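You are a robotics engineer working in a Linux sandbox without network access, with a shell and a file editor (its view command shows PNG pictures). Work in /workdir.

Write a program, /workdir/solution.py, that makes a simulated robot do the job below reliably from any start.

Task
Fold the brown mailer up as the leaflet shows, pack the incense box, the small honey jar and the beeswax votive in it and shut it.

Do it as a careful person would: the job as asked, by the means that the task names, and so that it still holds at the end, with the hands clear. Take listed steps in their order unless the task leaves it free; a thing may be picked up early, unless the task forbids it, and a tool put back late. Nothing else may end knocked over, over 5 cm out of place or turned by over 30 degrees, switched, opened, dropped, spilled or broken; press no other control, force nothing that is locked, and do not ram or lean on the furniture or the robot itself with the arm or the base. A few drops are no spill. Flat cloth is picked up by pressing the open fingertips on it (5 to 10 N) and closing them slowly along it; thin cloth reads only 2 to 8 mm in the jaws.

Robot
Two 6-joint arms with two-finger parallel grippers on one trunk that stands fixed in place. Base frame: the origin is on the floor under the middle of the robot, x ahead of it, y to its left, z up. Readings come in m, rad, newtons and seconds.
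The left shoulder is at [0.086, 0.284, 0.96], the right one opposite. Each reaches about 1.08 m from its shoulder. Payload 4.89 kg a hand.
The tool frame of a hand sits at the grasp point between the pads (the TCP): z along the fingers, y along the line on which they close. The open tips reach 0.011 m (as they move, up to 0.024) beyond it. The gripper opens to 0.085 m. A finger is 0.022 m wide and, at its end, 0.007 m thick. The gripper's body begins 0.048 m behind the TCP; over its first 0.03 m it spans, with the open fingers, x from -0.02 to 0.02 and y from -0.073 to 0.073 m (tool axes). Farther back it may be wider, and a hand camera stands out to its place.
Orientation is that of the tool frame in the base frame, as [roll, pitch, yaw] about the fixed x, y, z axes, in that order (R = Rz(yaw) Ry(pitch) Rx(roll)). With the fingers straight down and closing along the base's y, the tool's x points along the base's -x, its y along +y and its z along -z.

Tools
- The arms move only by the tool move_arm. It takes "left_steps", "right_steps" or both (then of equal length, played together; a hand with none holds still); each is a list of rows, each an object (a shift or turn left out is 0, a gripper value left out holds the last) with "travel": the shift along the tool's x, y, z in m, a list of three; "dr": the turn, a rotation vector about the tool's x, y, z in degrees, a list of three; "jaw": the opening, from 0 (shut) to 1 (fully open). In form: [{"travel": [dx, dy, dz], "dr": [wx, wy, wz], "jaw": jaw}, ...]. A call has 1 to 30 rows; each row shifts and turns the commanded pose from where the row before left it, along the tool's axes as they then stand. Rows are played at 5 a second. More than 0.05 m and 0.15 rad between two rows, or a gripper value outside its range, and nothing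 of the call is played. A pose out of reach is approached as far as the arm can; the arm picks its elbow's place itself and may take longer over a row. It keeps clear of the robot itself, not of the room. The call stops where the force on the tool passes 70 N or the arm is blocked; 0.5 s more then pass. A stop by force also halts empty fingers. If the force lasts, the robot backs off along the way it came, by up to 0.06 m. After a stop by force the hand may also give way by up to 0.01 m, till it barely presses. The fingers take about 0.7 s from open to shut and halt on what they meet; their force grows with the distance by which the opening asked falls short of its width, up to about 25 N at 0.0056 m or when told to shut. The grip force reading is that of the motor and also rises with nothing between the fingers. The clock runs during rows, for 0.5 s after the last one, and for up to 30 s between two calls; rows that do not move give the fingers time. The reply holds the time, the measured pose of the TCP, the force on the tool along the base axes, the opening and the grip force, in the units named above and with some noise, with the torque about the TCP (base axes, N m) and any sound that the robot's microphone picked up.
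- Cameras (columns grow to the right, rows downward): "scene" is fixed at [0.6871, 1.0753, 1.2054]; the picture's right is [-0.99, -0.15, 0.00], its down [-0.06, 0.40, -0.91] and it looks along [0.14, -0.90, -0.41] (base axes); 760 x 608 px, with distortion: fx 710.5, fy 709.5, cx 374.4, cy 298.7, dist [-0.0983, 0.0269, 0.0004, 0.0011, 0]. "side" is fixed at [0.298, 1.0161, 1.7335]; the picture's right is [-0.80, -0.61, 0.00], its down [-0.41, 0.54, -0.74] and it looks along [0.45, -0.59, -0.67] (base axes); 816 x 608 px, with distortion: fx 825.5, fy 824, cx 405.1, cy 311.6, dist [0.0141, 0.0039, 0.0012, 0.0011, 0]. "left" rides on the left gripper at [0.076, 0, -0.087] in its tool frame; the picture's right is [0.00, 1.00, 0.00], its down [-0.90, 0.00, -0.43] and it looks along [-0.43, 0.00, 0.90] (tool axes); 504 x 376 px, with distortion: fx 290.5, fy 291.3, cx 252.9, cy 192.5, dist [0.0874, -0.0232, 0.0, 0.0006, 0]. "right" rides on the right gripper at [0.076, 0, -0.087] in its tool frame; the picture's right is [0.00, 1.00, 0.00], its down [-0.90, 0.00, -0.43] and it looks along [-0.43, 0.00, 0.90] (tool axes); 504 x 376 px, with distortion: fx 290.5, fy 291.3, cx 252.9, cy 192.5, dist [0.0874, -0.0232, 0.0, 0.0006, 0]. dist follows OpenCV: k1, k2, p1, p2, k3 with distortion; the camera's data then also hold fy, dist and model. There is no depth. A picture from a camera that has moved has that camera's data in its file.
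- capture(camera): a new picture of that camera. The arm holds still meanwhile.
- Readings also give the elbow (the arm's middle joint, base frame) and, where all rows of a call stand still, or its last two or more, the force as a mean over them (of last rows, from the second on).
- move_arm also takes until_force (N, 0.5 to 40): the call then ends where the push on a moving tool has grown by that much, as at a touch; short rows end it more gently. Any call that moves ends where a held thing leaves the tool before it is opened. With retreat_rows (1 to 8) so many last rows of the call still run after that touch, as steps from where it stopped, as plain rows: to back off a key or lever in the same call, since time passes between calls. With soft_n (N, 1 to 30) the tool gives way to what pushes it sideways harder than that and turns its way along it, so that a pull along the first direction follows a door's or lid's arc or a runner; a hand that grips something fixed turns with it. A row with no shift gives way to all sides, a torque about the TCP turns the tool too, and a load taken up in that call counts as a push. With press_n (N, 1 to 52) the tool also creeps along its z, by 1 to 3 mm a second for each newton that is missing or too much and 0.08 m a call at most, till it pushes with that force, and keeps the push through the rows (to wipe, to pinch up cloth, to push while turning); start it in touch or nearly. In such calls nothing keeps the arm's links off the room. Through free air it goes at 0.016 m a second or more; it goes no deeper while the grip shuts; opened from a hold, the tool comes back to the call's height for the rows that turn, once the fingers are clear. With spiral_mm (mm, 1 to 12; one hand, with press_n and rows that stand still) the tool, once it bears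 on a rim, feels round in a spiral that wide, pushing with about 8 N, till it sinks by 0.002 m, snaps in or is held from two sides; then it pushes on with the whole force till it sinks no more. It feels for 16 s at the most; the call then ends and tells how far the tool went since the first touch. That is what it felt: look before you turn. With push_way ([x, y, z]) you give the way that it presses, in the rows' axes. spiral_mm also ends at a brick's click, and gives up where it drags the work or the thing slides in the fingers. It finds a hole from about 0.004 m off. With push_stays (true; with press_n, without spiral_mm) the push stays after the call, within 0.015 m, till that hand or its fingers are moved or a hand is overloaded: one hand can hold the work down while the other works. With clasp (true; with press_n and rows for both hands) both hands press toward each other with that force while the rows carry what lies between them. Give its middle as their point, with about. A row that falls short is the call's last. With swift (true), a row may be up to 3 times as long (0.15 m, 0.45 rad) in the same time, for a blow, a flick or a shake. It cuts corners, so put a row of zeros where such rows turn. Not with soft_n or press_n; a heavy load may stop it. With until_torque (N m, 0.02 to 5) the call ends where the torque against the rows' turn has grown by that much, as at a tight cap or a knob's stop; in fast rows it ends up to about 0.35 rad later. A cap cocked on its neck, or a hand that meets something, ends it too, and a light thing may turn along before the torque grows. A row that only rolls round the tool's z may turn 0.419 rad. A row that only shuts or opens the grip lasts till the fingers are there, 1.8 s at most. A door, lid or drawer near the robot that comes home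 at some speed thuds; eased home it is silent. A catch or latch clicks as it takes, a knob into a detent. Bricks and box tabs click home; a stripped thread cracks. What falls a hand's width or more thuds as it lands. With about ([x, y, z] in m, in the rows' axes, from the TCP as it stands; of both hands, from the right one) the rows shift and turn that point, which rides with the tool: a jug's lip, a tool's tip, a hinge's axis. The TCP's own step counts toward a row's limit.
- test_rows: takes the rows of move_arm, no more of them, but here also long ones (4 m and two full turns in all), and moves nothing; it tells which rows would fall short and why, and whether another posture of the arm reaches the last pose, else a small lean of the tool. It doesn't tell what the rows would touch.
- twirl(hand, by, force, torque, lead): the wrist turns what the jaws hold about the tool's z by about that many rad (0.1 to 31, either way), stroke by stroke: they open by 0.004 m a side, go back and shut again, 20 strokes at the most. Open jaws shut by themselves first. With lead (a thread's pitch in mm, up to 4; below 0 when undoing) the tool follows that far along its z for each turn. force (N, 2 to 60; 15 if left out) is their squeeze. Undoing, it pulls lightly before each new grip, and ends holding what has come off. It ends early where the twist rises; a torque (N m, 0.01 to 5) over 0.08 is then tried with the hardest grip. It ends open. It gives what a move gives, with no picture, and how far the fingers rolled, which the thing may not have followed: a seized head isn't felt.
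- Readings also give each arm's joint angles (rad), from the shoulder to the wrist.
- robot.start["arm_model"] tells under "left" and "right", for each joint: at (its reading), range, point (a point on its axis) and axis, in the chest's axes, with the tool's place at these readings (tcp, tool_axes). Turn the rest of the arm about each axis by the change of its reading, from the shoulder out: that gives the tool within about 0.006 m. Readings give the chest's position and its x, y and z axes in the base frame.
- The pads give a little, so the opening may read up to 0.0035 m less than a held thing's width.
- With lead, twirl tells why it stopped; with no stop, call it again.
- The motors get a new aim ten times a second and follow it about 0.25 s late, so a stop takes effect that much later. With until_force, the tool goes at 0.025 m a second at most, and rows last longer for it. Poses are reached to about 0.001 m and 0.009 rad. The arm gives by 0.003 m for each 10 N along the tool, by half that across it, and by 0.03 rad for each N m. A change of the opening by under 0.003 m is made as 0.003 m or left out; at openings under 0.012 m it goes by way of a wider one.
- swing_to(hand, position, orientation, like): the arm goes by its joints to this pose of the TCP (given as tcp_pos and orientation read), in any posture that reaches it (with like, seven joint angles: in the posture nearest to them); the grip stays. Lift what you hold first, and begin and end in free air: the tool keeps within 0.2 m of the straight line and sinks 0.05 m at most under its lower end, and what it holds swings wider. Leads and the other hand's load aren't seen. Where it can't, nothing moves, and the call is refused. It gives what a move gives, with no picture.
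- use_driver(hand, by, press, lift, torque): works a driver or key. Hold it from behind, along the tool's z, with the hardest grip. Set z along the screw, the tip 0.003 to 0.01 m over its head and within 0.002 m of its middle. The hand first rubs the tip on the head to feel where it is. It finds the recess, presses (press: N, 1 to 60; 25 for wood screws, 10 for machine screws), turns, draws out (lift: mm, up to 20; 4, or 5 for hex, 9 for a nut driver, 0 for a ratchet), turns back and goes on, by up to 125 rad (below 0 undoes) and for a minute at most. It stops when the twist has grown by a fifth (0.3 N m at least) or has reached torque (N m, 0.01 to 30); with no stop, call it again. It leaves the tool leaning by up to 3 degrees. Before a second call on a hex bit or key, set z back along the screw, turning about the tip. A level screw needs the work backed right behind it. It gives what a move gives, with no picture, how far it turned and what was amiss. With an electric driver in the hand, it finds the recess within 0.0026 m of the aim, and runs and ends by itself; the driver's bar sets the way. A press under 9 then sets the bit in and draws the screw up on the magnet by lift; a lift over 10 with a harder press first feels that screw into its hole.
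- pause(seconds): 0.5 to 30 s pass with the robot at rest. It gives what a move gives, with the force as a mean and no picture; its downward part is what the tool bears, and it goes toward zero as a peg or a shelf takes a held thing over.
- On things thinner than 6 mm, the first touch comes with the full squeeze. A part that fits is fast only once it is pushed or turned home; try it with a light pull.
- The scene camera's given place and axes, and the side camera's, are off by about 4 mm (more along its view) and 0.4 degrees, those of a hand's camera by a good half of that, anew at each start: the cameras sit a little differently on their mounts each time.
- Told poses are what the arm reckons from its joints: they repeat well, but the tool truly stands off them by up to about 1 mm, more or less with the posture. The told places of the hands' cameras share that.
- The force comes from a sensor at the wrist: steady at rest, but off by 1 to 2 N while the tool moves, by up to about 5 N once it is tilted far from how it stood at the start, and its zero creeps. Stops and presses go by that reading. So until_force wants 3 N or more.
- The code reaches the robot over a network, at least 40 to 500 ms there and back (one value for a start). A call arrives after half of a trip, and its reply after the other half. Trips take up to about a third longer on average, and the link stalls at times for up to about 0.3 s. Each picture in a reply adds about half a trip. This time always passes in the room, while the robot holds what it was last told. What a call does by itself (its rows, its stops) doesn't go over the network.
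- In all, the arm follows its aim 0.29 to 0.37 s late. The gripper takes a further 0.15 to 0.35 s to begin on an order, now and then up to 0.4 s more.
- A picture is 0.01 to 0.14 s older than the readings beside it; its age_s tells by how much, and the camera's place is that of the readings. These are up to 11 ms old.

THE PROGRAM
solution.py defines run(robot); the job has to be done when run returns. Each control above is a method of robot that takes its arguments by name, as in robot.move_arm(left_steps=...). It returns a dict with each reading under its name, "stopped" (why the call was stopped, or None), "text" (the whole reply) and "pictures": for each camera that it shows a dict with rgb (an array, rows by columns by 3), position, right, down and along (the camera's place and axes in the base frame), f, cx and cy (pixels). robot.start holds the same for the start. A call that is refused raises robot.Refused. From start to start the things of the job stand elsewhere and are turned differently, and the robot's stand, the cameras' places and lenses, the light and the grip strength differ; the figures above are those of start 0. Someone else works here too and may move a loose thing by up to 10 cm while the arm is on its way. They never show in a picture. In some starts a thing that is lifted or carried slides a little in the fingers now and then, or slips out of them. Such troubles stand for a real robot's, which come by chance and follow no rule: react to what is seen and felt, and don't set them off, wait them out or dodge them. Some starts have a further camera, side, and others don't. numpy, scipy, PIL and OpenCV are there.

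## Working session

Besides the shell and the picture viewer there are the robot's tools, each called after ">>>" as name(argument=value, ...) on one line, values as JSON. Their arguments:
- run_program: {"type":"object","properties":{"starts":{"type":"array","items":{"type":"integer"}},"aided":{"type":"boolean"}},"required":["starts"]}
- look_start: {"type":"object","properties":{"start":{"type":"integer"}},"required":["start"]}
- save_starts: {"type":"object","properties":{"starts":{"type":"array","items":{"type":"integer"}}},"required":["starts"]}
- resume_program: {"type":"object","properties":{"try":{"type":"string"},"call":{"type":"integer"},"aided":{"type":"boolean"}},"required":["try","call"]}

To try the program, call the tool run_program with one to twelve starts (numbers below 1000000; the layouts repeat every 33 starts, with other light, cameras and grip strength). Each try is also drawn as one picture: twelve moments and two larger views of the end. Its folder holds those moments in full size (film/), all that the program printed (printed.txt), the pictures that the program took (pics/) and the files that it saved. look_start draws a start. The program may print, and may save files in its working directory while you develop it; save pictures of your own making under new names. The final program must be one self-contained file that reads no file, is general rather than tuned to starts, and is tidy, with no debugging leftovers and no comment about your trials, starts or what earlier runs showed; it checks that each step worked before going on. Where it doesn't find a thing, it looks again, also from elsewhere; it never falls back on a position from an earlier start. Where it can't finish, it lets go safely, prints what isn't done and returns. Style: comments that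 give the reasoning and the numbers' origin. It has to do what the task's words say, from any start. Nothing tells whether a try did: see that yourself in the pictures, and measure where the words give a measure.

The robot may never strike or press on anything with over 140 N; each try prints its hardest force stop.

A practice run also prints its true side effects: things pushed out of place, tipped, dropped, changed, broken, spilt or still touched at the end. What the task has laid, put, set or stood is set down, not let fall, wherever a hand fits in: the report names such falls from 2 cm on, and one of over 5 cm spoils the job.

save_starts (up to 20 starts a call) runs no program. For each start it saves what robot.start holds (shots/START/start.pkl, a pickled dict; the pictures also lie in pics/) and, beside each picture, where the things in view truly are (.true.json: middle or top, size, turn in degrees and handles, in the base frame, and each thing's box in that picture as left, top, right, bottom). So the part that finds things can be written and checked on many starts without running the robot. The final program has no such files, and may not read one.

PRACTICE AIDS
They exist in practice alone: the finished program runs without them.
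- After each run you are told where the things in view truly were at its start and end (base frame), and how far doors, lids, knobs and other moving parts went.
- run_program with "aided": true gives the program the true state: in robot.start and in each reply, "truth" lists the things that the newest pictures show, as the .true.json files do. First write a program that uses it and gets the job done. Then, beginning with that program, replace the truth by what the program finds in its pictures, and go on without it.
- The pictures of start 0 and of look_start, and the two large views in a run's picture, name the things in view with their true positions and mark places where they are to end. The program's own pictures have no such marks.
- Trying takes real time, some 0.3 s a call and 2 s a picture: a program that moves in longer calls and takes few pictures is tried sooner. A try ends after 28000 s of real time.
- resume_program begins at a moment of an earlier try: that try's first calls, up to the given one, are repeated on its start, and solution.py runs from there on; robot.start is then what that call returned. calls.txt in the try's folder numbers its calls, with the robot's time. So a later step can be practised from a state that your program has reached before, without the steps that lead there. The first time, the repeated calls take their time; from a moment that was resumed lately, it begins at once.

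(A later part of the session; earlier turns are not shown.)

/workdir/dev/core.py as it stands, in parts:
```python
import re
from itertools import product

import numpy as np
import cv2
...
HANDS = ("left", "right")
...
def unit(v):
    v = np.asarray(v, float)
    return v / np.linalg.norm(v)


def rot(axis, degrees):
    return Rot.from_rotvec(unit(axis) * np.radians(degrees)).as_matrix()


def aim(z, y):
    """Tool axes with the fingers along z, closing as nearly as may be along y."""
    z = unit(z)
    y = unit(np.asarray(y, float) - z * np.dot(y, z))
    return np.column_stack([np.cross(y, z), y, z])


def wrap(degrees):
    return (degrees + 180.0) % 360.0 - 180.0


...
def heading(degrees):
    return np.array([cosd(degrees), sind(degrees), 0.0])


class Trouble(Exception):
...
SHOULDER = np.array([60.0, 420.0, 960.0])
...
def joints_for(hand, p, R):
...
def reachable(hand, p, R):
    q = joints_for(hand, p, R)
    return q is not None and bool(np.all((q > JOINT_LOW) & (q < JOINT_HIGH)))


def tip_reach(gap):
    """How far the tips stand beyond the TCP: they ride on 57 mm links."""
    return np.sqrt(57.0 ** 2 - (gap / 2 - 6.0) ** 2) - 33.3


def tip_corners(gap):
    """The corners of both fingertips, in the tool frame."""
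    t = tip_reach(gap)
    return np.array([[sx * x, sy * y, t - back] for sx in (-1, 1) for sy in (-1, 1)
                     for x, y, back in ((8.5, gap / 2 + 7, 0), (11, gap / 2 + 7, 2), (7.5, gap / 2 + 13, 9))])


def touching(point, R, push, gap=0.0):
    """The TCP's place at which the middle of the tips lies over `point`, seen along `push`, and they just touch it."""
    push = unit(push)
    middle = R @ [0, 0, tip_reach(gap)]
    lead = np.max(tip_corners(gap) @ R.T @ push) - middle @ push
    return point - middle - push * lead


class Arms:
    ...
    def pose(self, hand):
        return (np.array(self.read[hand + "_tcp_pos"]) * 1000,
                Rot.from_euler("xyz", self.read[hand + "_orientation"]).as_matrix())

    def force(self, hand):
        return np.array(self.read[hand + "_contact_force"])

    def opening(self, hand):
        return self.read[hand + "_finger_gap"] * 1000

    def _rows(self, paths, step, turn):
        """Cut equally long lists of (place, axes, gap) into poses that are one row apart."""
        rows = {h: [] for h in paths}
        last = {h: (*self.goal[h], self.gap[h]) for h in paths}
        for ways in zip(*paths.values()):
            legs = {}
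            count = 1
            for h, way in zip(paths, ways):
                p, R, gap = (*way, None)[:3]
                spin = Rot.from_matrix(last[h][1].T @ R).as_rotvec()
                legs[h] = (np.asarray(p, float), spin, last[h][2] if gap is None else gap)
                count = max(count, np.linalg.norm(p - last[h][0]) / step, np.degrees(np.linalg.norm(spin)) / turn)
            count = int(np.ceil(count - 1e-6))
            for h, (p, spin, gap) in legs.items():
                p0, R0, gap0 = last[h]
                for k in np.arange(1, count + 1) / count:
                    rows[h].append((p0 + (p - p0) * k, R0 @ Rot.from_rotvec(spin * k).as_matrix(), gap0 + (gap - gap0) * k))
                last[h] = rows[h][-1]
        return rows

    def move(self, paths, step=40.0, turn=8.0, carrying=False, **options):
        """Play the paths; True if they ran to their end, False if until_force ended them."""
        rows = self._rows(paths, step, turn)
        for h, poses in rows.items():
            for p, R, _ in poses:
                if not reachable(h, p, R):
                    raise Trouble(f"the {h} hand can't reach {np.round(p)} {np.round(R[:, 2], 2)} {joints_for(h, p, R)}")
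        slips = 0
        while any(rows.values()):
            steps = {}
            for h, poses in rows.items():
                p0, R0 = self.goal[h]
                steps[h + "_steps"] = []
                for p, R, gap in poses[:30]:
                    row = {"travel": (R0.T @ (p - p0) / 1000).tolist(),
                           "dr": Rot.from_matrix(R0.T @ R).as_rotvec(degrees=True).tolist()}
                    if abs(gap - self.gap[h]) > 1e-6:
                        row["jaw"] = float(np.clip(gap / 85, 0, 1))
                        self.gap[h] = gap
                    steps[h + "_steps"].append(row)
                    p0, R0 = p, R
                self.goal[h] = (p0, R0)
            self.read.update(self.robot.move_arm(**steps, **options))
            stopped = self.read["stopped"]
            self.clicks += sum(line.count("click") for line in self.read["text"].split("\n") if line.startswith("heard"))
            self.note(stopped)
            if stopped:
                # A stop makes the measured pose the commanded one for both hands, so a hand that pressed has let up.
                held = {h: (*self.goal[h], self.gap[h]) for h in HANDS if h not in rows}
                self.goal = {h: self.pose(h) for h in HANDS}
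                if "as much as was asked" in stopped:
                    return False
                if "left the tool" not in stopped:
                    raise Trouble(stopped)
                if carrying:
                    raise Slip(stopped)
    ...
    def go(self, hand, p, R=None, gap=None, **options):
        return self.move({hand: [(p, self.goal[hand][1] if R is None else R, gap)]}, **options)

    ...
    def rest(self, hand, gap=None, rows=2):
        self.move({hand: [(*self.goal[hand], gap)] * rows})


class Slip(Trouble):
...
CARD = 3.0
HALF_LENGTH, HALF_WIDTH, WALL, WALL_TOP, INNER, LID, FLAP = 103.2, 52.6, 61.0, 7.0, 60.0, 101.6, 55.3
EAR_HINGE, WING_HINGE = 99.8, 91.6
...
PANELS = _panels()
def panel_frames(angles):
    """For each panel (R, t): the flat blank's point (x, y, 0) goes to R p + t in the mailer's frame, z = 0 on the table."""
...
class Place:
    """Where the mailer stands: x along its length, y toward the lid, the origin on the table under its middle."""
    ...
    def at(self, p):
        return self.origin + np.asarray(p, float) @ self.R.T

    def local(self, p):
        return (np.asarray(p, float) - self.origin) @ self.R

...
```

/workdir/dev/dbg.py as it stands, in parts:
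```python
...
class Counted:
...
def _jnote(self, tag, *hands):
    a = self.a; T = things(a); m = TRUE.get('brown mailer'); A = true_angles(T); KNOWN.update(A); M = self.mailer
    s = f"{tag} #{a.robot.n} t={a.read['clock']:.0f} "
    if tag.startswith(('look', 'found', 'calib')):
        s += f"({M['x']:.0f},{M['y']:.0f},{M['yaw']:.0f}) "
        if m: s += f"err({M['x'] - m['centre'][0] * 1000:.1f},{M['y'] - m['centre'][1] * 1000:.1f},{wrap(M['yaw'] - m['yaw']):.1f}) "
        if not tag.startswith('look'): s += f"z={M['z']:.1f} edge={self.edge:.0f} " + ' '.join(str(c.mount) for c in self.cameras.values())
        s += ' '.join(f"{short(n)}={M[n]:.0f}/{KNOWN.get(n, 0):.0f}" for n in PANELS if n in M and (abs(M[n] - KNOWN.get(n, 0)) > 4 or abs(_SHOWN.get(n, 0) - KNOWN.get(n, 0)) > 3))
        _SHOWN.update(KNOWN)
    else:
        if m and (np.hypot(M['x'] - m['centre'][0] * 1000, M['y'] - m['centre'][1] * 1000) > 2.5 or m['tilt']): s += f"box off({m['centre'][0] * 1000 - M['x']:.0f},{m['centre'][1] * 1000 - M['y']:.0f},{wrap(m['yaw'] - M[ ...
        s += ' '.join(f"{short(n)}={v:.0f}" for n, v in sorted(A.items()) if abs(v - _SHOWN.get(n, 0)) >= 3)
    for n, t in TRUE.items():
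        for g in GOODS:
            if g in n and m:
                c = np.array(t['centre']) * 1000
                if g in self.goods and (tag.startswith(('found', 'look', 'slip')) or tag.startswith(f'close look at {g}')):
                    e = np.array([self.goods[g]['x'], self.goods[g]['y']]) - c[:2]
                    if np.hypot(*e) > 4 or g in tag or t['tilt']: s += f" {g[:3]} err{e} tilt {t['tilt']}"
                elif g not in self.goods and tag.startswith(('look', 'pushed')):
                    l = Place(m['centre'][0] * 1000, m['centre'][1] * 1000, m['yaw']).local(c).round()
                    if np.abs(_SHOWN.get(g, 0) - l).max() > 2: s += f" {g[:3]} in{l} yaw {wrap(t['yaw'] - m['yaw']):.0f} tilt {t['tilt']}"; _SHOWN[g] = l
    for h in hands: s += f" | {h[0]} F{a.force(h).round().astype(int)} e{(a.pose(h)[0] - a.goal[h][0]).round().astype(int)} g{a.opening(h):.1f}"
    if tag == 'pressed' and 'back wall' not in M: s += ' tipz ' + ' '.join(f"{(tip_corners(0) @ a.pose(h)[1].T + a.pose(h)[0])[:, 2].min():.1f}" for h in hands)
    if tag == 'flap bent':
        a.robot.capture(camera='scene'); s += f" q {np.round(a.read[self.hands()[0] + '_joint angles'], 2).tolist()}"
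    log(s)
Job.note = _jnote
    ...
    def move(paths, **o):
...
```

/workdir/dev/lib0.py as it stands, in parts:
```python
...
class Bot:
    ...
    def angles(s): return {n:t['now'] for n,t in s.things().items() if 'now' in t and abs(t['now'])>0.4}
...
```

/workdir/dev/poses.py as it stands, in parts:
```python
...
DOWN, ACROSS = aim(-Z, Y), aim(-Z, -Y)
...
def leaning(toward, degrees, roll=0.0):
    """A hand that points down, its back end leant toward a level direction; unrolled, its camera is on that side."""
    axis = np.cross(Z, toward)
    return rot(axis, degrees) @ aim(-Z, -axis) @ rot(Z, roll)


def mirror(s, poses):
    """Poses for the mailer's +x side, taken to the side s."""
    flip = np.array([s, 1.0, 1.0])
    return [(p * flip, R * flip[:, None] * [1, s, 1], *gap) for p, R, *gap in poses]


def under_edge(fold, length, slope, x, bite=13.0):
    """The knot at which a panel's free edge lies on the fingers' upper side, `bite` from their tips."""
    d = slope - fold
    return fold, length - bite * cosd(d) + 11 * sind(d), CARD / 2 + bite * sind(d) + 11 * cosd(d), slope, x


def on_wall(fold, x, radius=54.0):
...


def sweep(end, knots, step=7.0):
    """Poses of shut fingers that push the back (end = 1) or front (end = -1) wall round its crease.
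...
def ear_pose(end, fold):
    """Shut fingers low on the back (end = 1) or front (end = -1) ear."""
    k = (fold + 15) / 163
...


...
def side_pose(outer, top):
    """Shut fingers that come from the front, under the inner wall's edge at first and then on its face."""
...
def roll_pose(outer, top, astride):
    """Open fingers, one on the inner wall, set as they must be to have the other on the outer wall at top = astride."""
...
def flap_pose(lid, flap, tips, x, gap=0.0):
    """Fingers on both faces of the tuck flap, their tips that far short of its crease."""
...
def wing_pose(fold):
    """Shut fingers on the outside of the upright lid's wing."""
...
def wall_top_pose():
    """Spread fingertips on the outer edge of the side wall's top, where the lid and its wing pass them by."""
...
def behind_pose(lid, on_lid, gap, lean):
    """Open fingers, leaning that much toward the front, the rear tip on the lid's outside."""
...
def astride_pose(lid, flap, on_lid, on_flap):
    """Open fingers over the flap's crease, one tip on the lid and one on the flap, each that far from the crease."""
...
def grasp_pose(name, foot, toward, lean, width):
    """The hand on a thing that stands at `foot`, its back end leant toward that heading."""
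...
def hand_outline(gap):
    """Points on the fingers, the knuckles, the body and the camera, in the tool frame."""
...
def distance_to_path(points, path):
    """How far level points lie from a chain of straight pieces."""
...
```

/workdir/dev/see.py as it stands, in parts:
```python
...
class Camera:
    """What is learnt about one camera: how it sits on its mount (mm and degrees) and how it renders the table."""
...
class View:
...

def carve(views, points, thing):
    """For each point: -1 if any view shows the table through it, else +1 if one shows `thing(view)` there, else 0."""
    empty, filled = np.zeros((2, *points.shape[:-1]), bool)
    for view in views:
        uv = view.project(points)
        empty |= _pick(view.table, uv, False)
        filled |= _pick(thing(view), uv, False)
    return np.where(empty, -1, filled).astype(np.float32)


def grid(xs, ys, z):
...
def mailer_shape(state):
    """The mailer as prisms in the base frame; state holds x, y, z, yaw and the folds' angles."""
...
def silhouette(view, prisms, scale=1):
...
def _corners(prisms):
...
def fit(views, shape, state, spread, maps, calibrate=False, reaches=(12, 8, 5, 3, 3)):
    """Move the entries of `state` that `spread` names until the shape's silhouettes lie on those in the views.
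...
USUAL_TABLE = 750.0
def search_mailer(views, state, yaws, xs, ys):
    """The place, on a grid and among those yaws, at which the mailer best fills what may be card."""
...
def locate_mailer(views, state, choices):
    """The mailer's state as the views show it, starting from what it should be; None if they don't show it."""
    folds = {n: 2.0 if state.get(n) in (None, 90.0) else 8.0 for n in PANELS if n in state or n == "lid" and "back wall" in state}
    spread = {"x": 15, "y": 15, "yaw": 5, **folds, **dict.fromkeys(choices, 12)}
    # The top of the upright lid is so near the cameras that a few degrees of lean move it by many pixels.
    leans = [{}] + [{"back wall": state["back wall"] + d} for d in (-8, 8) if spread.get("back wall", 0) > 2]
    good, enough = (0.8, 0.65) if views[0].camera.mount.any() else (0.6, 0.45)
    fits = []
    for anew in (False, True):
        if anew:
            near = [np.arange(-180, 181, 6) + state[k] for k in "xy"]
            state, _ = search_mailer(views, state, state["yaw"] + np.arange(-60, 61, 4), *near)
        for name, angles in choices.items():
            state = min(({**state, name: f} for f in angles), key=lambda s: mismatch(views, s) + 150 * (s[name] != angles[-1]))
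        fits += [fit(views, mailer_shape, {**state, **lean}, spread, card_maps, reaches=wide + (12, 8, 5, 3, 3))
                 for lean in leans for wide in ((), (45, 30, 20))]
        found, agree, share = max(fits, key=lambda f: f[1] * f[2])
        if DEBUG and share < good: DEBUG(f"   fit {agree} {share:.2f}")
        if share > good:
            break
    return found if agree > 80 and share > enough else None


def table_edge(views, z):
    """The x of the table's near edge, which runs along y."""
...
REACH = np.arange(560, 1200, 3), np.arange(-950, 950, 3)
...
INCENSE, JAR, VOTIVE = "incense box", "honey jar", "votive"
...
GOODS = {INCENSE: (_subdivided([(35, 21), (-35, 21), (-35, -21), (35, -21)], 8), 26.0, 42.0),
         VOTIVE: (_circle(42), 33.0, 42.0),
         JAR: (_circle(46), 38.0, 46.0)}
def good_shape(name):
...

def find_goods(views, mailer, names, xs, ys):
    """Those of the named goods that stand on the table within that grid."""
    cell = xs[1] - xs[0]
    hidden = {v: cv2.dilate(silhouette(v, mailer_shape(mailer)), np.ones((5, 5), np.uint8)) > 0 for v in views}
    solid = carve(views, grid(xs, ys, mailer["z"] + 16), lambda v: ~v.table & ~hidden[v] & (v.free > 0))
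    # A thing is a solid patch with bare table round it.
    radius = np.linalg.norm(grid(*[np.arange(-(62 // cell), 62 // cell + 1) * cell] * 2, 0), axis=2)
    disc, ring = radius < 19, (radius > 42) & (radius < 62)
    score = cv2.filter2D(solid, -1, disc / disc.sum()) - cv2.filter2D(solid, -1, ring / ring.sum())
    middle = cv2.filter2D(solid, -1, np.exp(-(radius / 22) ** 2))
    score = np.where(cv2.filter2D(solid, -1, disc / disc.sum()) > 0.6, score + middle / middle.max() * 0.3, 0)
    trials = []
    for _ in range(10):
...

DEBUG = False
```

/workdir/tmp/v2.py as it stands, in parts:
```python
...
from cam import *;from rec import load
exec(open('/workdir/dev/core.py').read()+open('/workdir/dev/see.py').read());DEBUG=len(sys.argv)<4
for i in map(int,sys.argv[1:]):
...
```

View /workdir/tmp/a.png

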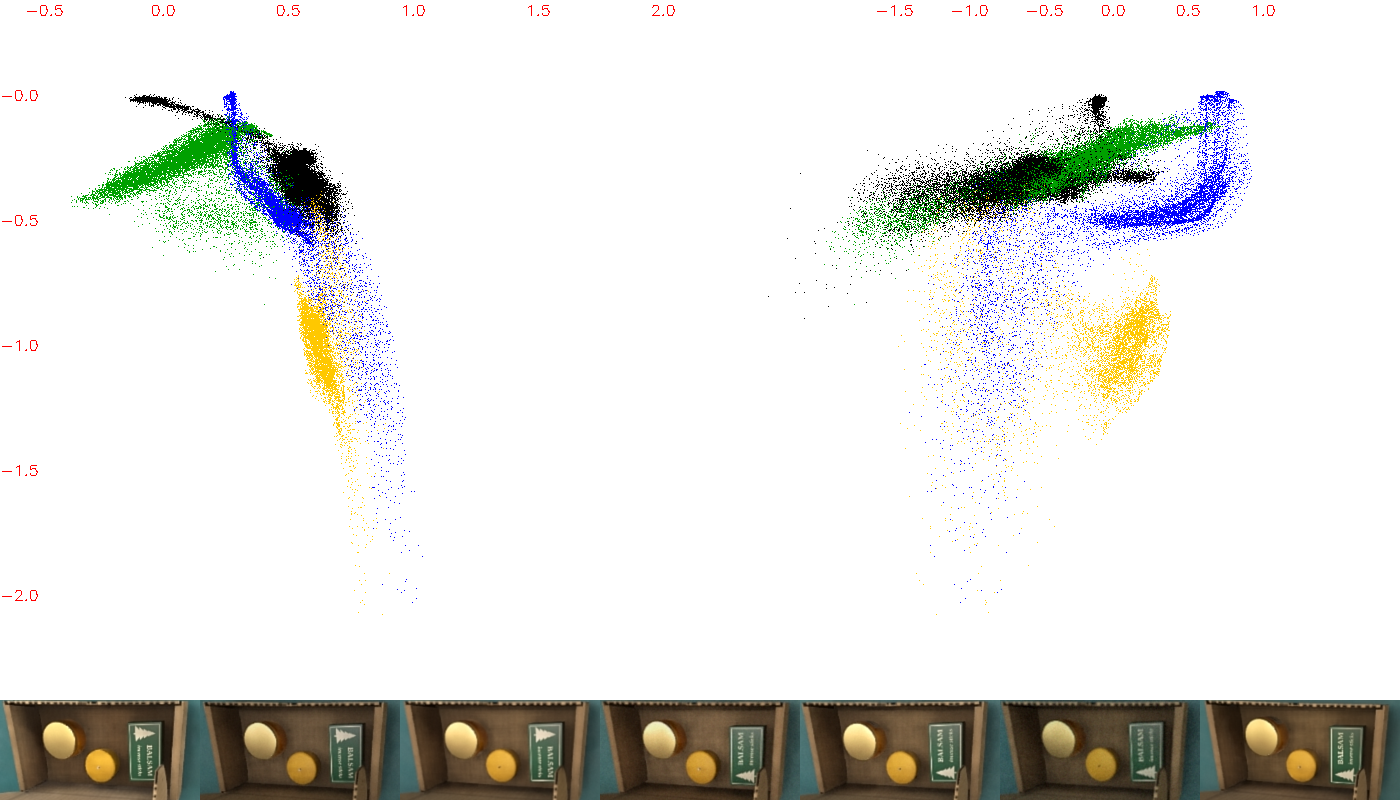

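```bash
cd /workdir && cat > dev/job.py <<'E'


# ---------------------------------------------------------------- the bench
GIVE = 2.4
PIVOT, SWEEP = np.array([0, 25.0, 0]), 258.0
SIGN = {"left": 1, "right": -1}


def other(hand):
    return HANDS[hand == "left"]


class Bench:
    """What is known about the table and the things on it, and how the hands get about and look there."""

    def __init__(self, robot):
        self.robot, self.arms = robot, Arms(robot)
        self.cameras = {h: Camera() for h in HANDS}
        self.mailer, self.goods, self.views = {"z": USUAL_TABLE}, {}, []
        self.edge = self.lane = None

    @property
    def table(self):
        return self.mailer["z"]

    @property
    def place(self):
        return Place(*(self.mailer[k] for k in ("x", "y", "yaw", "z")))

    @property
    def hands(self):
        """The nearer arm, which gets the longer reaches, and the other one."""
        return HANDS if self.lane > 0 else HANDS[::-1]

    def fold(self, name):
        return self.mailer.get(name, 0.0)

    def side_of(self, hand):
        """+1 if that arm is on the side of the mailer's +x."""
        return 1 if self.place.R[1, 0] * SIGN[hand] > 0 else -1

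    def hand_for(self, point):
        return HANDS[int(point[1] < self.lane)]

    def world(self, hand, poses):
        return self.place.path(mirror(self.side_of(hand), poses))

    def play(self, hand, poses, **options):
        return self.arms.move({hand: self.world(hand, poses)}, **options)

    def travel(self, targets, height=None):
        """Up to that height over the table, across and down again; targets is {hand: (place, axes, gap)}."""
        z = self.table + (height or (275 if self.fold("back wall") > 20 else 120))
        paths = {}
        for h, (p, R, gap) in targets.items():
            p0, R0 = self.arms.goal[h]
            paths[h] = [(np.r_[p0[:2], max(p0[2], z)], R0), (np.r_[p[:2], max(p[2], z)], R, gap), (p, R)]
        self.arms.move({h: [(within_reach(h, p, R), R, gap) for p, R, gap in rows[:-1]] + rows[-1:]
                        for h, rows in self.arms.rows(paths, 35.0).items()})

    def approach(self, hand, pose, height=None):
        self.travel({hand: self.world(hand, [pose])[0]}, height)

    def aside(self, *hands):
        self.travel({h: (np.array([self.edge - 70, self.lane + SIGN[h] * 330, self.table + 300]), DOWN, None) for h in hands})

    def press(self, spots, force):
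        """Set fingertips down with that force; spots is {hand: (the TCP's place at the touch, axes, gap)}."""
        arms = self.arms
        self.travel({h: (p + Z * 8, R, gap) for h, (p, R, gap) in spots.items()})
        zero = {h: arms.force(h) for h in spots}
        arms.move({h: [(p - Z, R)] for h, (p, R, _) in spots.items()}, step=4)
        for _ in range(6):
            felt = {h: arms.force(h) - zero[h] for h in spots}
            if all(f[2] > 0.85 * force and np.hypot(*f[:2]) < 1.5 + 0.12 * force for f in felt.values()):
                break
            steps = {h: np.r_[f[:2] * 0.25, -min((force - f[2]) / GIVE, 4 if f[2] < 2 else 14)] for h, f in felt.items()}
            arms.move({h: [(arms.goal[h][0] + d, arms.goal[h][1])] for h, d in steps.items()}, step=5)
        self.note("pressed", *spots)
        if any(f[2] < 0.5 * force or abs(arms.pose(h)[0][2] - spots[h][0][2]) > 10 for h, f in felt.items()):
            raise Trouble("the fingertips didn't land where they should")

    def lift(self, *hands, by=40):
        arms = self.arms
        arms.move({h: [(within_reach(h, arms.pose(h)[0] + Z * up, arms.goal[h][1]), arms.goal[h][1]) for up in (3, by)] for h in hands})

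    def drag(self, ways, force):
        """Pressed fingertips take what lies under them along; ways is {hand: [(point, axes), ...]}. Gives the height felt."""
        arms = self.arms
        self.press({h: (touching(*way[0], -Z), way[0][1], 0.0) for h, way in ways.items()}, force)
        arms.move({h: [(p + arms.goal[h][0] - way[0][0], R) for p, R in way[1:]] for h, way in ways.items()}, step=15)
        felt = np.mean([(tip_corners(0) @ R.T + p)[:, 2].min() for p, R in map(arms.pose, ways)])
        self.lift(*ways)
        return felt

    def withdraw(self):
        """Free both hands from whatever they touch: loosen a grip and draw back along the fingers."""
        arms = self.arms
        for h in HANDS:
            p, R = arms.pose(h)
            if arms.opening(h) > arms.gap[h] + 1.5:
                arms.move({h: [(p, R, arms.opening(h) + 12)] * 3})
        for h in sorted(HANDS, key=lambda h: -arms.pose(h)[0][2]):
            p, R = arms.pose(h)
            if p[2] < self.table + 270:
                arms.go(h, within_reach(h, p - R[:, 2] * 60, R), R, step=15)

    # ------------------------------------------------------------ looking
    def glance(self, *hands):
        arms = self.arms
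        arms.move({h: [arms.goal[h]] for h in hands})
        return [View(self.robot.capture(camera=h)["pictures"][h], self.cameras[h], (*arms.pose(h), arms.opening(h))) for h in hands]

    def surveys(self):
        """Sets of four pictures from high up, each of which covers all that the arms can reach."""
        for x in (656.0, 600.0, 720.0):
            self.views = []
            for y in (170, 520):
                self.travel({h: (np.array([x, SIGN[h] * y, self.table + 395]), leaning(-X, 7), 85.0) for h in HANDS}, 300)
                self.views += self.glance(*HANDS)
            yield self.views

    def find_things(self):
        for views in self.surveys():
            guess, _ = search_mailer(views, self.mailer, np.arange(-180, 180, 5), np.arange(500, 1150, 6), np.arange(-750, 750, 6))
            state, agree, share = fit(views, mailer_shape, guess, {"x": 20, "y": 20, "z": 25, "yaw": 5}, card_maps)
            if agree > 150 and share > 0.4:
                self.mailer = state
                self.goods.update(find_goods(views, state, list(GOODS), *REACH))
                self.edge = self.edge or table_edge(views, self.table)
                if len(self.goods) == len(GOODS) and self.edge:
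                    self.lane = 100.0 * np.sign(state["y"])
                    self.note(f"found {share:.2f}")
                    return
        raise Trouble("the flat mailer, the three goods and the table's edge weren't all found")

    def look(self, choices=None):
        """Measure where the mailer stands and how its folds are; `choices` lists the angles that a fold may now have."""
        for shift in ((0, 0, 0), (-60, 0, 60), (40, 0, 40)):
            self.travel({h: (np.array([self.edge + 121, self.lane + SIGN[h] * 115, self.table + 315]) + shift,
                             rot(X, -14 * SIGN[h]) @ DOWN, 85.0) for h in HANDS})
            self.views = self.glance(*HANDS)
            if state := locate_mailer(self.views, self.mailer, choices or {}):
                self.mailer = state
                self.note("look")
                return
        raise Trouble("the mailer is lost from sight")

    def calibrate(self):
        """A camera's error on its mount turns with the hand, so turned views of one blank tell it from the blank's place."""
        views = list(self.views)
        for turn, y, z in ((80, 190, 190), (-80, 175, 170)):
            self.travel({h: (np.array([self.edge + 135, self.lane + SIGN[h] * y, self.table + z]), rot(Z, -SIGN[h] * turn) @ DOWN, 85.0)
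                         for h in HANDS})
            views += self.glance(*HANDS)
        state, _, share = fit(views, mailer_shape, self.mailer, {"x": 10, "y": 10, "yaw": 3}, card_maps, calibrate=True)
        if share < 0.7:
            for camera in self.cameras.values():
                camera.mount = np.zeros(6)
            raise Trouble("the pictures of the blank don't agree")
        self.mailer, self.edge = state, table_edge(views[:2], self.table) or self.edge
        self.note(f"calibrated {share:.2f}")


# ---------------------------------------------------------------- the goods
PACKING_LEAN = 10.0
SLOTS = {INCENSE: (-25.0, 4.0), VOTIVE: (0.0, 20.0), JAR: (50.0, -11.0)}
TRAY = [((s * 100, 0, 0), (5.5, 54, 65)) for s in (-1, 1)] + [((0, -HALF_WIDTH, 0), (105, 2, 63)), ((0, HALF_WIDTH, 0), (148, 4, 222))]
Grasp = namedtuple("Grasp", "hand toward lean width gap")


def radius_of(name):
    return np.linalg.norm(GOODS[name][0], axis=1).max()


class Packer(Bench):
    def foot(self, name):
        return np.array([self.goods[name]["x"], self.goods[name]["y"], self.table + CARD * self.in_tray(name)])

    def in_tray(self, name):
        x, y, _ = self.place.local([self.goods[name]["x"], self.goods[name]["y"], 0])
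        return self.fold("left inner wall") > 45 and abs(x) < HALF_LENGTH and abs(y) < HALF_WIDTH

    def stowed(self, name):
        """Whether the thing stands in the tray clear of where the wings and the flap go down."""
        x, y, _ = self.place.local(_corners(good_shape(name)(self.goods[name]))).T
        return self.in_tray(name) and abs(x).max() < WING_HINGE - 3 and y.min() > 9 - HALF_WIDTH

    def clearance(self, points, but):
        """How near each point is to the tray, and to the goods but that one."""
        points = np.asarray(points, float)
        gaps = [np.full(points.shape[:-1], np.inf)]
        for name in self.goods.keys() - {but}:
            inside = Place(*self.foot(name)[:2], self.goods[name]["yaw"], self.foot(name)[2]).local(points)
            half = np.r_[np.max(GOODS[name][0], 0), GOODS[name][1]]
            gaps.append(np.linalg.norm(np.maximum(abs(inside) - half, 0), axis=-1))
        if self.fold("back wall") > 20:
            gaps += [np.linalg.norm(np.maximum(abs(self.place.local(points) - middle) - half, 0), axis=-1) for middle, half in TRAY]
        return np.min(gaps, 0)

    def plan_grasp(self, name, hand, packing=False):
        """The best way for that hand to take a thing, or None; to pack, only one lean and width will do."""
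        foot, yaw, width = self.foot(name), self.goods[name]["yaw"], GOODS[name][2]
        ways = [(t, width) for t in range(0, 360, 10)]
        if name == INCENSE:
            ways = [(yaw, width), (yaw + 180, width)] + ([] if packing else [(yaw + 90, 70.0), (yaw - 90, 70.0)])
        options = []
        for (toward, width), lean, spare in product(ways, [PACKING_LEAN] if packing else [10, 20, 30, 38], (28, 9)):
            p, R = grasp_pose(name, foot, toward, lean, width)
            if not all(reachable(hand, p + d, R) for d in (-Z * 5, R[:, 2] * 8 + Z * 55, R[:, 2] * -80 + Z * 20)):
                continue
            gap, q = min(width + spare, 85.0), joints_for(hand, p, R)
            clear = self.clearance([hand_outline(gap) @ R.T + p - R[:, 2] * back for back in (0, 20, 45, 80)], name).min()
            if clear > 1 and abs(q[5]) < 2.6:
                cost = lean / 12 + abs(q[5]) + max(18 - clear, 0) / 4 + (width > 60) * 1.5 + max(0.8 - q[2], 0) * 4 + (spare < 20) * 3
                options.append((cost, Grasp(hand, wrap(toward), lean, width, gap)))
        return min(options)[1] if options else None

    def find_again(self, name):
        """Look for one of the goods about the mailer, then all over the table."""
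        self.look()
        for views in chain([self.views], self.surveys()):
            if found := find_good(views, self.mailer, name, *REACH):
                self.goods[name] = found
                self.note(f"refound {name} {found['merit']:.2f}")
                return
        raise Trouble(f"the {name} is lost from sight")

    def grasp(self, name, plan):
        """Look at the thing from close by and take it; False if it wasn't where the plan had it."""
        arms, (hand, toward, lean, width, gap), was = self.arms, plan, self.goods[name]
        p, R = grasp_pose(name, self.foot(name), toward, lean, width)
        self.aside(other(hand))
        self.travel({hand: (p - R[:, 2] * 80 + Z * 20, R, 85.0)})
        now = find_good(self.glance(hand), self.mailer, name, *(np.arange(-150, 151, 3) + was[k] for k in "xy"))
        if now is None:
            self.find_again(name)
            return False
        self.goods[name], turned = now, wrap(2 * (now["yaw"] - was["yaw"])) / 2
        self.note(f"close look at {name} {now['merit']:.2f}")
        if np.hypot(now["x"] - was["x"], now["y"] - was["y"]) > 9 or abs(turned) > 8:
            return False
        p, R = grasp_pose(name, self.foot(name), toward + turned, lean, width)
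        arms.move({hand: [(p - R[:, 2] * back, R, gap) for back in (70, 55, 55)]})
        if arms.go(hand, p, step=5, until_force=6):
            arms.rest(hand, width - 8, rows=4)
            self.note(f"gripped {name}", hand)
            if width - 4.5 < arms.opening(hand) < width + 3:
                return True
            arms.rest(hand, gap, rows=3)
        arms.shift(hand, -R[:, 2] * 60)
        return False

    def carry(self, name, plan, way, toward):
        """Take the held thing's foot through the points of `way`, stand it on the last and let go; False if it slipped."""
        arms, hand = self.arms, plan.hand
        p, R = grasp_pose(name, way[-1], toward, plan.lean, plan.width)
        start, R0 = arms.goal[hand]
        path = [(start + way[0] - self.foot(name), R0), *((p + point - way[-1], R) for point in way[1:-1])]
        stood = True
        try:
            arms.move({hand: path}, step=30, carrying=True)
            if arms.opening(hand) < plan.width - 4.5:
                raise Slip(f"the {name} left the fingers")
            if arms.go(hand, p + Z * 12, step=5, until_force=6, carrying=True):
                arms.go(hand, p - Z * 8, step=1.5, until_force=3, carrying=True)
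            self.note(f"set {name} {arms.pose(hand)[0][2] - p[2]:.1f}", hand)
            if arms.pose(hand)[0][2] > p[2] + 20:
                # It met something on the way down, so it goes back to where it came from.
                stood = False
                arms.move({hand: path[::-1]}, step=30, carrying=True)
                arms.go(hand, start - Z * 8, step=2.5, until_force=4, carrying=True)
        except Slip:
            self.note("slip")
            stood = False
        arms.rest(hand, plan.width + 7, rows=4)
        self.lift(hand, by=50)
        if stood:
            self.goods[name].update(x=way[-1][0], y=way[-1][1], yaw=toward + 90 * (plan.width > 60))
        return stood

    def carrying_height(self, name, way):
        """A thing that slips should have little way to fall, so it stays low unless another stands in the way."""
        crowded = any(distance_to_path(self.foot(n), way) < 115 and not self.in_tray(n) for n in self.goods if n != name)
        return Z * (52 if crowded else 14)

    def slide(self, name, to):
        """Draw a thing that can't be gripped where it stands by the fingertips on its top; False if there is no way to."""
        by = to - self.foot(name)
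        top = self.foot(name) + Z * GOODS[name][1] + unit(by) * (15 if name == INCENSE else 0)
        options = []
        for hand, toward, lean in product(HANDS, range(0, 360, 15), (10, 30, 48)):
            R = leaning(heading(toward), lean)
            poses = [(touching(top + by * k, R, -Z), R) for k in (0, 0.5, 1)]
            if all(reachable(hand, p + Z * up, R) for p, _ in poses for up in (-8, 10)) and abs(joints_for(hand, *poses[0])[5]) < 2.6:
                clear = self.clearance([hand_outline(0) @ R.T + p + Z * up for p, _ in poses for up in (0, 30, 60)], name).min()
                options += [(lean / 12 + max(18 - clear, 0) / 4 + (hand != self.hand_for(top)) * 9, hand, toward, lean)] * int(clear > 2)
        if not options:
            return False
        _, hand, toward, lean = min(options)
        R, holder = leaning(heading(toward), lean), other(hand)
        self.note(f"slide {name} {min(options)} by {by}")
        self.aside(*HANDS)
        if self.in_tray(name):
            self.press({holder: self.world(holder, [wall_top_pose()])[0]}, 20)
        self.drag({hand: [(top, R), (top + by, R)]}, 6)
        self.find_again(name)
        return True

    def parking_spots(self, name, keep_off):
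        """Bare spots of table, nearest first, from which the thing can be packed; keep_off(points) rules others out."""
        views, radius = self.views if len(self.views) == 4 else next(self.surveys()), radius_of(name)
        spots = grid(np.arange(self.edge + 70, 1000, 15), np.arange(-750, 750, 15), self.table).reshape(-1, 3)
        ring = np.array([heading(t) * r for t in range(0, 360, 30) for r in (radius / 2, radius + 22)])
        bare = carve(views, spots[:, None] + ring, lambda v: ~v.table).mean(1) < -0.9
        spots = spots[bare & ~keep_off(spots) & (self.clearance(spots, name) > radius + 55)]
        spots = spots[np.argsort(np.linalg.norm(spots - self.foot(name), axis=1) + 0.5 * spots[:, 0])]
        return [s for s in spots if reachable(self.hand_for(s), *grasp_pose(name, s + X * 25 + Z * 60, 180, PACKING_LEAN, 45))]

    def park(self, name, keep_off):
        """One go at bringing the thing to a free spot."""
        foot, spots = self.foot(name), self.parking_spots(name, keep_off)
        plans = {h: self.plan_grasp(name, h) for h in HANDS}
        for spot in spots:
            if plan := plans[self.hand_for(spot)]:
                # Held across its length, the incense box has to be set down with the hand turned aside.
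                toward = 180 if plan.width < 60 else 90 * SIGN[plan.hand]
                low = self.carrying_height(name, [foot, spot])
                passing = self.clearance(np.linspace(foot, spot, 30) + low, name)
                if reachable(plan.hand, *grasp_pose(name, spot + Z * 55, toward, plan.lean, plan.width)) and passing.min() > min(passing[0] - 3, 60 - low[2]):
                    self.note(f"park {name} {plan} at {spot}")
                    if self.grasp(name, plan) and not self.carry(name, plan, [self.foot(name) + low, spot + low, spot], toward):
                        self.find_again(name)
                    return
        for spot in spots:
            to = foot + unit(spot - foot) * min(np.linalg.norm(spot - foot), 90)
            passing = self.clearance(np.linspace(foot, to, 10), name)
            if passing.min() > min(passing[0] - 3, radius_of(name) + 5) and self.slide(name, to):
                return
        raise Trouble(f"the {name} can't be brought to a free spot")

    def swept(self, points, radius):
        """Which points the blank comes nearer to than that, as it slides to the lane and is turned there."""
        near = distance_to_path(points, [(self.edge + 100, self.lane), (self.edge + 175, self.lane)]) < SWEEP + radius
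        if self.fold("back wall") > 20:
            return near
        outline = _corners(mailer_shape(self.mailer))[::3, :2]
        by = np.array([self.edge + 130, self.lane]) - self.place.at(PIVOT)[:2]
        return near | (distance_to_path(np.asarray(points)[..., None, :2] - outline, [(0, 0), by]).min(-1) < radius)

    def clear_room(self):
        """Move aside those goods that stand where the blank and the hands have to go."""
        for name, seen in find_goods(self.views, self.mailer, list(GOODS), *REACH).items():
            if seen["merit"] > 0.5 and 15 < np.hypot(*(seen[k] - self.goods[name][k] for k in "xy")) < 130:
                self.note(f"retry: {name} moved")
                self.goods[name] = seen
        for _ in range(12):
            names = [n for n in GOODS if self.swept(self.foot(n), radius_of(n) + 12)]
            if not names:
                return
            name = min(names, key=lambda n: self.goods[n]["x"])
            self.park(name, lambda spots: self.swept(spots, radius_of(name) + 30))
        raise Trouble("the goods couldn't be moved out of the way")

    def pack(self, name, side):
        """Stand the thing in its slot; the tray is filled toward the given side, along the mailer's x."""
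        for _ in range(10):
            P, inside = self.place, self.in_tray(name)
            here, slot = P.local(self.foot(name)), P.at([side * SLOTS[name][0], SLOTS[name][1], CARD])
            hand = self.hand_for(self.foot(name))
            plan = self.plan_grasp(name, hand, packing=True)
            if inside and not plan:
                if not self.slide(name, P.at([here[0] * 0.2, 4, CARD])):
                    raise Trouble(f"the {name} can't be reached in the tray")
            elif not plan or not inside and abs(here[0]) < 200:
                self.park(name, lambda spots: abs(spots[:, 1] - self.lane) < 260)
            elif self.grasp(name, plan):
                self.note(f"pack {name} {plan}")
                foot = self.foot(name)
                if inside:
                    way = [foot + Z * 14, slot + Z * 14, slot]
                else:
                    # The hand passes the upright lid's wing on its outside, rises there and crosses the side wall.
                    wide, over = self.side_of(hand) * 245, Z * (WALL + 15)
                    way = [foot, P.at([wide, here[1], 0]) if abs(here[0]) < 245 else foot, P.at([wide, 0, 0])]
                    way = [*(np.array(way) + self.carrying_height(name, way)), way[-1] + Z * CARD + over, slot + over, slot]
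                stood = self.carry(name, plan, way, P.yaw - 90)
                if stood and name == INCENSE:
                    self.push_to_end(hand, side)
                self.find_again(name)
                if stood and self.stowed(name):
                    return
        raise Trouble(f"the {name} couldn't be packed")

    def push_to_end(self, hand, side):
        """The knuckles don't fit beside the end wall, so shut fingers push the incense box the rest of the way."""
        R = leaning(-Y, PACKING_LEAN)
        tips = [(np.array([side * x, SLOTS[INCENSE][1], z]) - R[:, 2] * tip_reach(0), R, 0.0)
                for x, z in ((14, 60), (14, 60), (14, 12), (-29, 12), (-22, 12), (-22, 70))]
        self.arms.move({hand: self.place.path(tips[:2])})
        self.arms.move({hand: self.place.path(tips[2:4])}, step=6, until_force=6)
        self.note("pushed", hand)
        self.arms.move({hand: self.place.path(tips[4:])}, step=15)


# ---------------------------------------------------------------- the job
FLATTEN = 162.0


class Job(Packer):
    def until(self, done, action, choices=None, tries=3):
        """Do the action and look, again and again till done() holds."""
        trouble = "it didn't stay"
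        for _ in range(tries):
            try:
                action()
            except Trouble as error:
                trouble = error
                self.note(f"retry after: {error}")
                self.withdraw()
            self.look(choices)
            if done():
                return
            self.note("retry?")
        raise Trouble(trouble)

    def lay_lid_forward(self):
        """Bring the flat blank to the lane and turn its lid out over the table's edge."""
        def way():
            start, turn = self.place.at(PIVOT + Z * CARD), wrap(90 - self.mailer["yaw"])
            return start, np.array([self.edge + (175 if abs(turn) < 50 else 130), self.lane, start[2]]), turn

        def near(x, y, yaw):
            start, to, turn = way()
            return all(abs(np.r_[(to - start)[:2], turn]) < (x, y, yaw))

        def bring():
            start, to, _ = way()
            hand = self.hand_for(start) if abs(start[1] - self.lane) > 45 else self.hands[0]
            felt = self.drag({hand: [(start, DOWN), (start + (to - start) * 1.12, DOWN)]}, 14)
            self.mailer.update(x=self.mailer["x"] + to[0] - start[0], y=self.mailer["y"] + to[1] - start[1], z=felt - CARD)

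        def swivel():
            self.clear_room()
            if not near(80, 60, 360):
                return bring()
            start, to, turn = way()
            stroke = np.clip(turn * 1.25, -70, 70)
            steps = [(start + (to - start) * k, rot(Z, stroke * (k - 0.5))) for k in np.linspace(0, 1, 2 + int(abs(stroke) / 5))]
            self.drag({h: [(middle + R @ Y * SIGN[h] * 120, R @ DOWN) for middle, R in steps] for h in HANDS}, 14)
            yaw = self.mailer["yaw"] + stroke / 1.3
            self.mailer.update(zip("xy", to - rot(Z, yaw) @ PIVOT), yaw=yaw)

        self.until(lambda: near(70, 45, 360), bring, tries=5)
        self.until(lambda: self.cameras["left"].mount.any(), self.calibrate)
        self.until(lambda: near(7, 15, 3), swivel, tries=12)

    def move_by_flap(self, x, within=11):
        """Take the upright tuck flap from above and slide the mailer till its front faces the robot, that far on the table."""
        arms, hand, goal = self.arms, self.hands[0], Place(self.edge + x, self.lane, -90, self.table)

        def there():
            return abs(wrap(goal.yaw - self.place.yaw)) < 3 and all(abs(self.place.origin - goal.origin)[:2] < (within, 15))

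        def flap(state):
            R, t = panel_frames(state)["tuck flap"]
            return R @ [0, HALF_WIDTH + WALL + LID + 34, 0] + t

        def slide():
            P, turn = self.place, wrap(goal.yaw - self.place.yaw)
            # A free back wall sags to the outer end of its play as the mailer is drawn along by it.
            after = {**self.mailer, "x": goal.origin[0], "y": self.lane, "yaw": goal.yaw}
            if self.fold("left inner wall") < 45:
                after["back wall"] = min(self.fold("back wall"), 86.0)
            start, end = P.at(flap(self.mailer)), goal.at(flap(after))
            paths = [[(start + (end - start) * k, rot(Z, P.yaw + t * k + roll) @ DOWN) for k in np.linspace(0, 1, 2 + int(abs(t) / 15))]
                     for roll in (0, 180) for t in (turn, turn - np.sign(turn) * 360) if abs(t) < 200]
            path = min(paths, key=lambda path: max(abs(joints_for(hand, *pose)[5]) for pose in path))
            self.aside(other(hand))
            self.travel({hand: (*path[0], 85.0)})
            self.pinch(hand)
            arms.move({hand: path}, step=20)
            arms.move({hand: [(*path[-1], gap) for gap in (20, 60, 60)]})
            self.mailer = after

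        if not there():
            self.until(there, slide, tries=5)

    def pinch(self, hand, thickness=CARD):
        self.arms.move({hand: [(*self.arms.goal[hand], min(gap, self.arms.gap[hand])) for gap in (40, 15, 0, 0, 0)]})
        self.note("pinch", hand)
        if abs(self.arms.opening(hand) - thickness) > 1.5 + thickness / 10:
            raise Trouble("the card isn't between the fingers")

    def stroke(self, hand, end, there, back, arrive=True):
        """Come up along the fingers, sweep through the knots `there`, dwell, ease off through `back` and draw away."""
        arms = self.arms
        there, back = (self.place.path(sweep(end, knots)) for knots in (there, [there[-1], *back]))
        before, after = ((p - R[:, 2] * 20, R, 0.0) for p, R, _ in (there[0], back[-1]))
        if arrive:
            self.travel({hand: (before[0] - X * 10, *before[1:])}, 100)
        arms.move({hand: [before, *there]}, step=25)
        for _ in range(6):
            if (short := arms.pose(hand)[0][2] - there[-1][0][2]) < 0.7 or arms.force(hand)[2] > 45:
                break
            arms.shift(hand, -Z * min(short + 1, 4))
        arms.rest(hand, rows=4)
        self.note("bent", *HANDS)
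        arms.move({hand: [*back, after]}, step=30)

    def raise_long_wall(self, end):
        which, (pusher, holder) = "back" if end > 0 else "front", self.hands
        ears = [f"{side} {which} ear" for side in HANDS]

        def bend():
            s = self.side_of(holder)
            R, x = leaning(self.place.R @ X * s, 36), s * (55 if end > 0 else 60)
            self.aside(pusher)
            self.press({holder: (touching(self.place.at([s * 140, -24 if end > 0 else 8, CARD]), R, -Z), R, 0.0)}, 32)
            over, back = [on_wall(125, x), on_wall(FLATTEN, x, 51)], [on_wall(125, x), on_wall(72, x)]
            self.mailer[which + " wall"] = 94.0
            if end > 0:
                self.stroke(pusher, end, [*(under_edge(f, 218, 30, x) for f in (-3, 15, 30)), (55, 200, 11, 30, x), (132, 198, 9, 85, x)],
                            [(52, 200, 12, 22, x)])
                self.stroke(pusher, end, [on_wall(55, x), *over], back, arrive=False)
            else:
                self.stroke(pusher, end, [*(under_edge(f, WALL, 42, x) for f in (-8, 17, 42)), on_wall(77, x), *over], back)
            self.arms.shift(pusher, -X * 40)
            self.lift(holder)

        self.clear_room()
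        self.mailer.update(dict.fromkeys(ears, -40.0))
        self.until(lambda: self.fold(which + " wall") > 86, bend, {which + " wall": (0, 40, 70, 94), **dict.fromkeys(ears, (0, -40))})

    def hold_base(self, hand):
        R = rot(Y, 12) @ rot(X, 10) @ aim(-Z, -X)
        self.press({hand: self.world(hand, [(touching(np.array([40.0, 0, CARD]), R, -Z), R, 0.0)])[0]}, 20)

    def fold_ears(self, hand):
        ears = {1: f"{hand} back ear", -1: f"{hand} front ear"}

        def bend():
            self.aside(hand)
            self.hold_base(other(hand))
            for end, away in ((1, np.array([45.0, 15, 15])), (-1, np.array([0.0, -25, 15]))):
                there = [ear_pose(end, fold) for fold in np.linspace(-60, 155, 15)]
                back = [ear_pose(end, fold) for fold in (130, 110, 90, 70)]
                self.approach(hand, (there[0][0] + away, there[0][1], 0.0), 110)
                self.play(hand, there + there[-1:] * 3, step=25)
                self.note("ear", *HANDS)
                self.play(hand, back + [(back[-1][0] + [60, -5 * end, 25], back[-1][1], 0.0)])
            self.aside(hand)

        self.clear_room()
        self.move_by_flap(25)
        self.until(lambda: min(map(self.fold, ears.values())) > 68, bend, dict.fromkeys(ears.values(), (-40, 20, 84)))

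    def fold_side(self, hand):
        arms, holder = self.arms, other(hand)
        astride, R, _ = roll_pose(90, 180, 180)
        parts = [f"{hand} {part}" for part in ("outer wall", "wall top", "inner wall")]

        def hold():
            if self.fold(f"{holder} inner wall") < 45:
                return self.hold_base(holder)
            # On the base the knuckles would land on the finished wall, so that wall is gripped instead.
            self.approach(holder, (astride + Z * 35, R, 30.0))
            self.play(holder, [(astride + Z * 4, R, 30.0)], until_force=6)
            self.pinch(holder, WALL_TOP + CARD)
            arms.shift(holder, -Z * 2)

        def roll():
            self.aside(hand)
            hold()
            there = [side_pose(f, 0) for f in np.linspace(-4, 90, 10)] + [side_pose(90, f) for f in np.linspace(15, 105, 7)]
            back = [side_pose(*f) for f in ((90, 80), (88, 55), (65, 50), (38, 45))]
            self.approach(hand, (there[0][0] - Y * 25, there[0][1], 0.0), 100)
            self.play(hand, there + there[-1:] * 3, step=25)
            self.note("side over", *HANDS)
            self.play(hand, back + [(back[-1][0] + [25, -25, 10], back[-1][1], 0.0)])
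            there = [roll_pose(f, 55, 80) for f in (30, 50, 70, 90)]
            self.approach(hand, there[0], 150)
            arms.clicks = 0
            self.play(hand, there + [roll_pose(90, f, f) for f in range(80, 161, 10)], step=20)
            self.note("rolled", *HANDS)
            for _ in range(3):
                self.play(hand, [(astride + Z * 3, R, 14.0)] + [(astride + Z * 4, R, 0.0)] * 3)
                self.note("pinched", hand)
                for depth in range(6, 28, 4) if arms.opening(hand) < 10.5 else ():
                    self.play(hand, [(astride - Z * depth, R, 0.0)] * 2, step=4)
                    self.note(f"down {depth}", hand)
                    if arms.clicks >= 2 or arms.force(hand)[2] > 54:
                        break
                arms.go(hand, arms.pose(hand)[0], step=8)
                if arms.clicks >= 2:
                    self.mailer.update(dict.fromkeys([*parts, f"{hand} front ear", f"{hand} back ear", "back wall", "front wall"], 90.0))
                    return self.withdraw()
                self.play(hand, [(astride, R, 24.0)] * 2)
            raise Trouble(f"the {hand} wall's tabs didn't click home")

        self.clear_room()
        self.until(lambda: self.fold(parts[2]) > 80 and self.fold(parts[0]) > 80, roll, {parts[0]: (0, 45, 90), parts[1]: (0, 45, 90)})

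    def pack_all(self):
        self.move_by_flap(102, 15)
        # The tray is filled from its far end toward the jar's side, so that nothing is carried over what is in it.
        side = self.side_of(self.hand_for(self.foot(JAR)))
        for name in (INCENSE, VOTIVE, JAR, INCENSE, VOTIVE):
            if not self.stowed(name):
                self.pack(name, side)
            for packed in filter(self.in_tray, GOODS):
                self.goods[packed] = find_good(self.views, self.mailer, packed, *REACH) or self.goods[packed]
        if not all(map(self.stowed, GOODS)):
            raise Trouble("the goods don't stand clear of the lid")

    def fold_wing(self, hand):
        holder, wing = other(hand), f"{hand} lid wing"

        def bend():
            self.aside(hand)
            p, R, _ = flap_pose(0, 0, -11, 25)
            self.approach(holder, (p + Z * 40, R, 60.0))
            self.play(holder, [(p, R, 60.0)], until_force=5)
            self.pinch(holder)
            there = [wing_pose(f) for f in np.linspace(-10, 168, 15)]
            back = [wing_pose(f) for f in (140, 120, 100, 80, 72)]
            self.approach(hand, (there[0][0] + [20, 15, 15], there[0][1], 0.0), 170)
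            self.play(hand, there + there[-1:] * 3, step=25)
            self.note("wing over", *HANDS)
            self.play(hand, back + [(back[-1][0] + [50, 0, 20], back[-1][1], 0.0)])
            self.aside(hand)
            self.play(holder, [(p, R, 30.0), (p, R, 40.0), (p + Z * 90, R, 40.0)])

        self.until(lambda: self.fold(wing) > 84, bend, {wing: (0, 45, 90)})

    def hold_tray(self):
        self.aside(self.hands[0])
        self.press({self.hands[1]: self.world(self.hands[1], [wall_top_pose()])[0]}, 22)

    def bend_flap(self):
        hand, holder = self.hands

        def bend():
            now = np.array([self.fold("lid"), self.fold("tuck flap")])
            self.hold_tray()
            self.approach(hand, flap_pose(*now, 52, 0, 60.0))
            self.play(hand, [flap_pose(*now, 22, 0, 60.0)])
            self.pinch(hand)
            # The lid is leant back meanwhile: with the hand level, the forearm's end would meet the table's edge.
            self.play(hand, [flap_pose(*f, 22, 0) for f in [*np.linspace(now, (-32, 114), 15), *[(-32, 114)] * 3]])
            self.note("flap bent", *HANDS)
            self.play(hand, [flap_pose(*f, 22, 0) for f in np.linspace((-32, 114), (0, 62), 8)])
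            self.play(hand, [flap_pose(0, 62, 22, 0, gap) for gap in (20, 40, 40)] + [flap_pose(0, 62, 70, 0, 40)])
            self.lift(holder)

        self.until(lambda: self.fold("tuck flap") > 48, bend, {"tuck flap": (0, 30, 60)})

    def shut(self):
        hand = self.hands[0]

        def tuck():
            now = self.fold("lid")
            self.hold_tray()
            start = np.clip(now + 4, 40, 48)
            behind = [behind_pose(lid, np.interp(lid, [0, 40], [14, 25]), 72, -13) for lid in np.linspace(min(now, 50) - 9, start, 6)]
            self.approach(hand, behind[0])
            self.play(hand, behind, step=15)
            self.note("wings in", *HANDS)
            self.play(hand, [astride_pose(*f) for f in np.linspace((start, 58, 25, 35), (50, 126, 30, 30), 7)], step=8, turn=5)
            self.note("astride", *HANDS)
            self.play(hand, [astride_pose(lid, 126, 30, 30) for lid in (58, 66)], step=8, turn=5)
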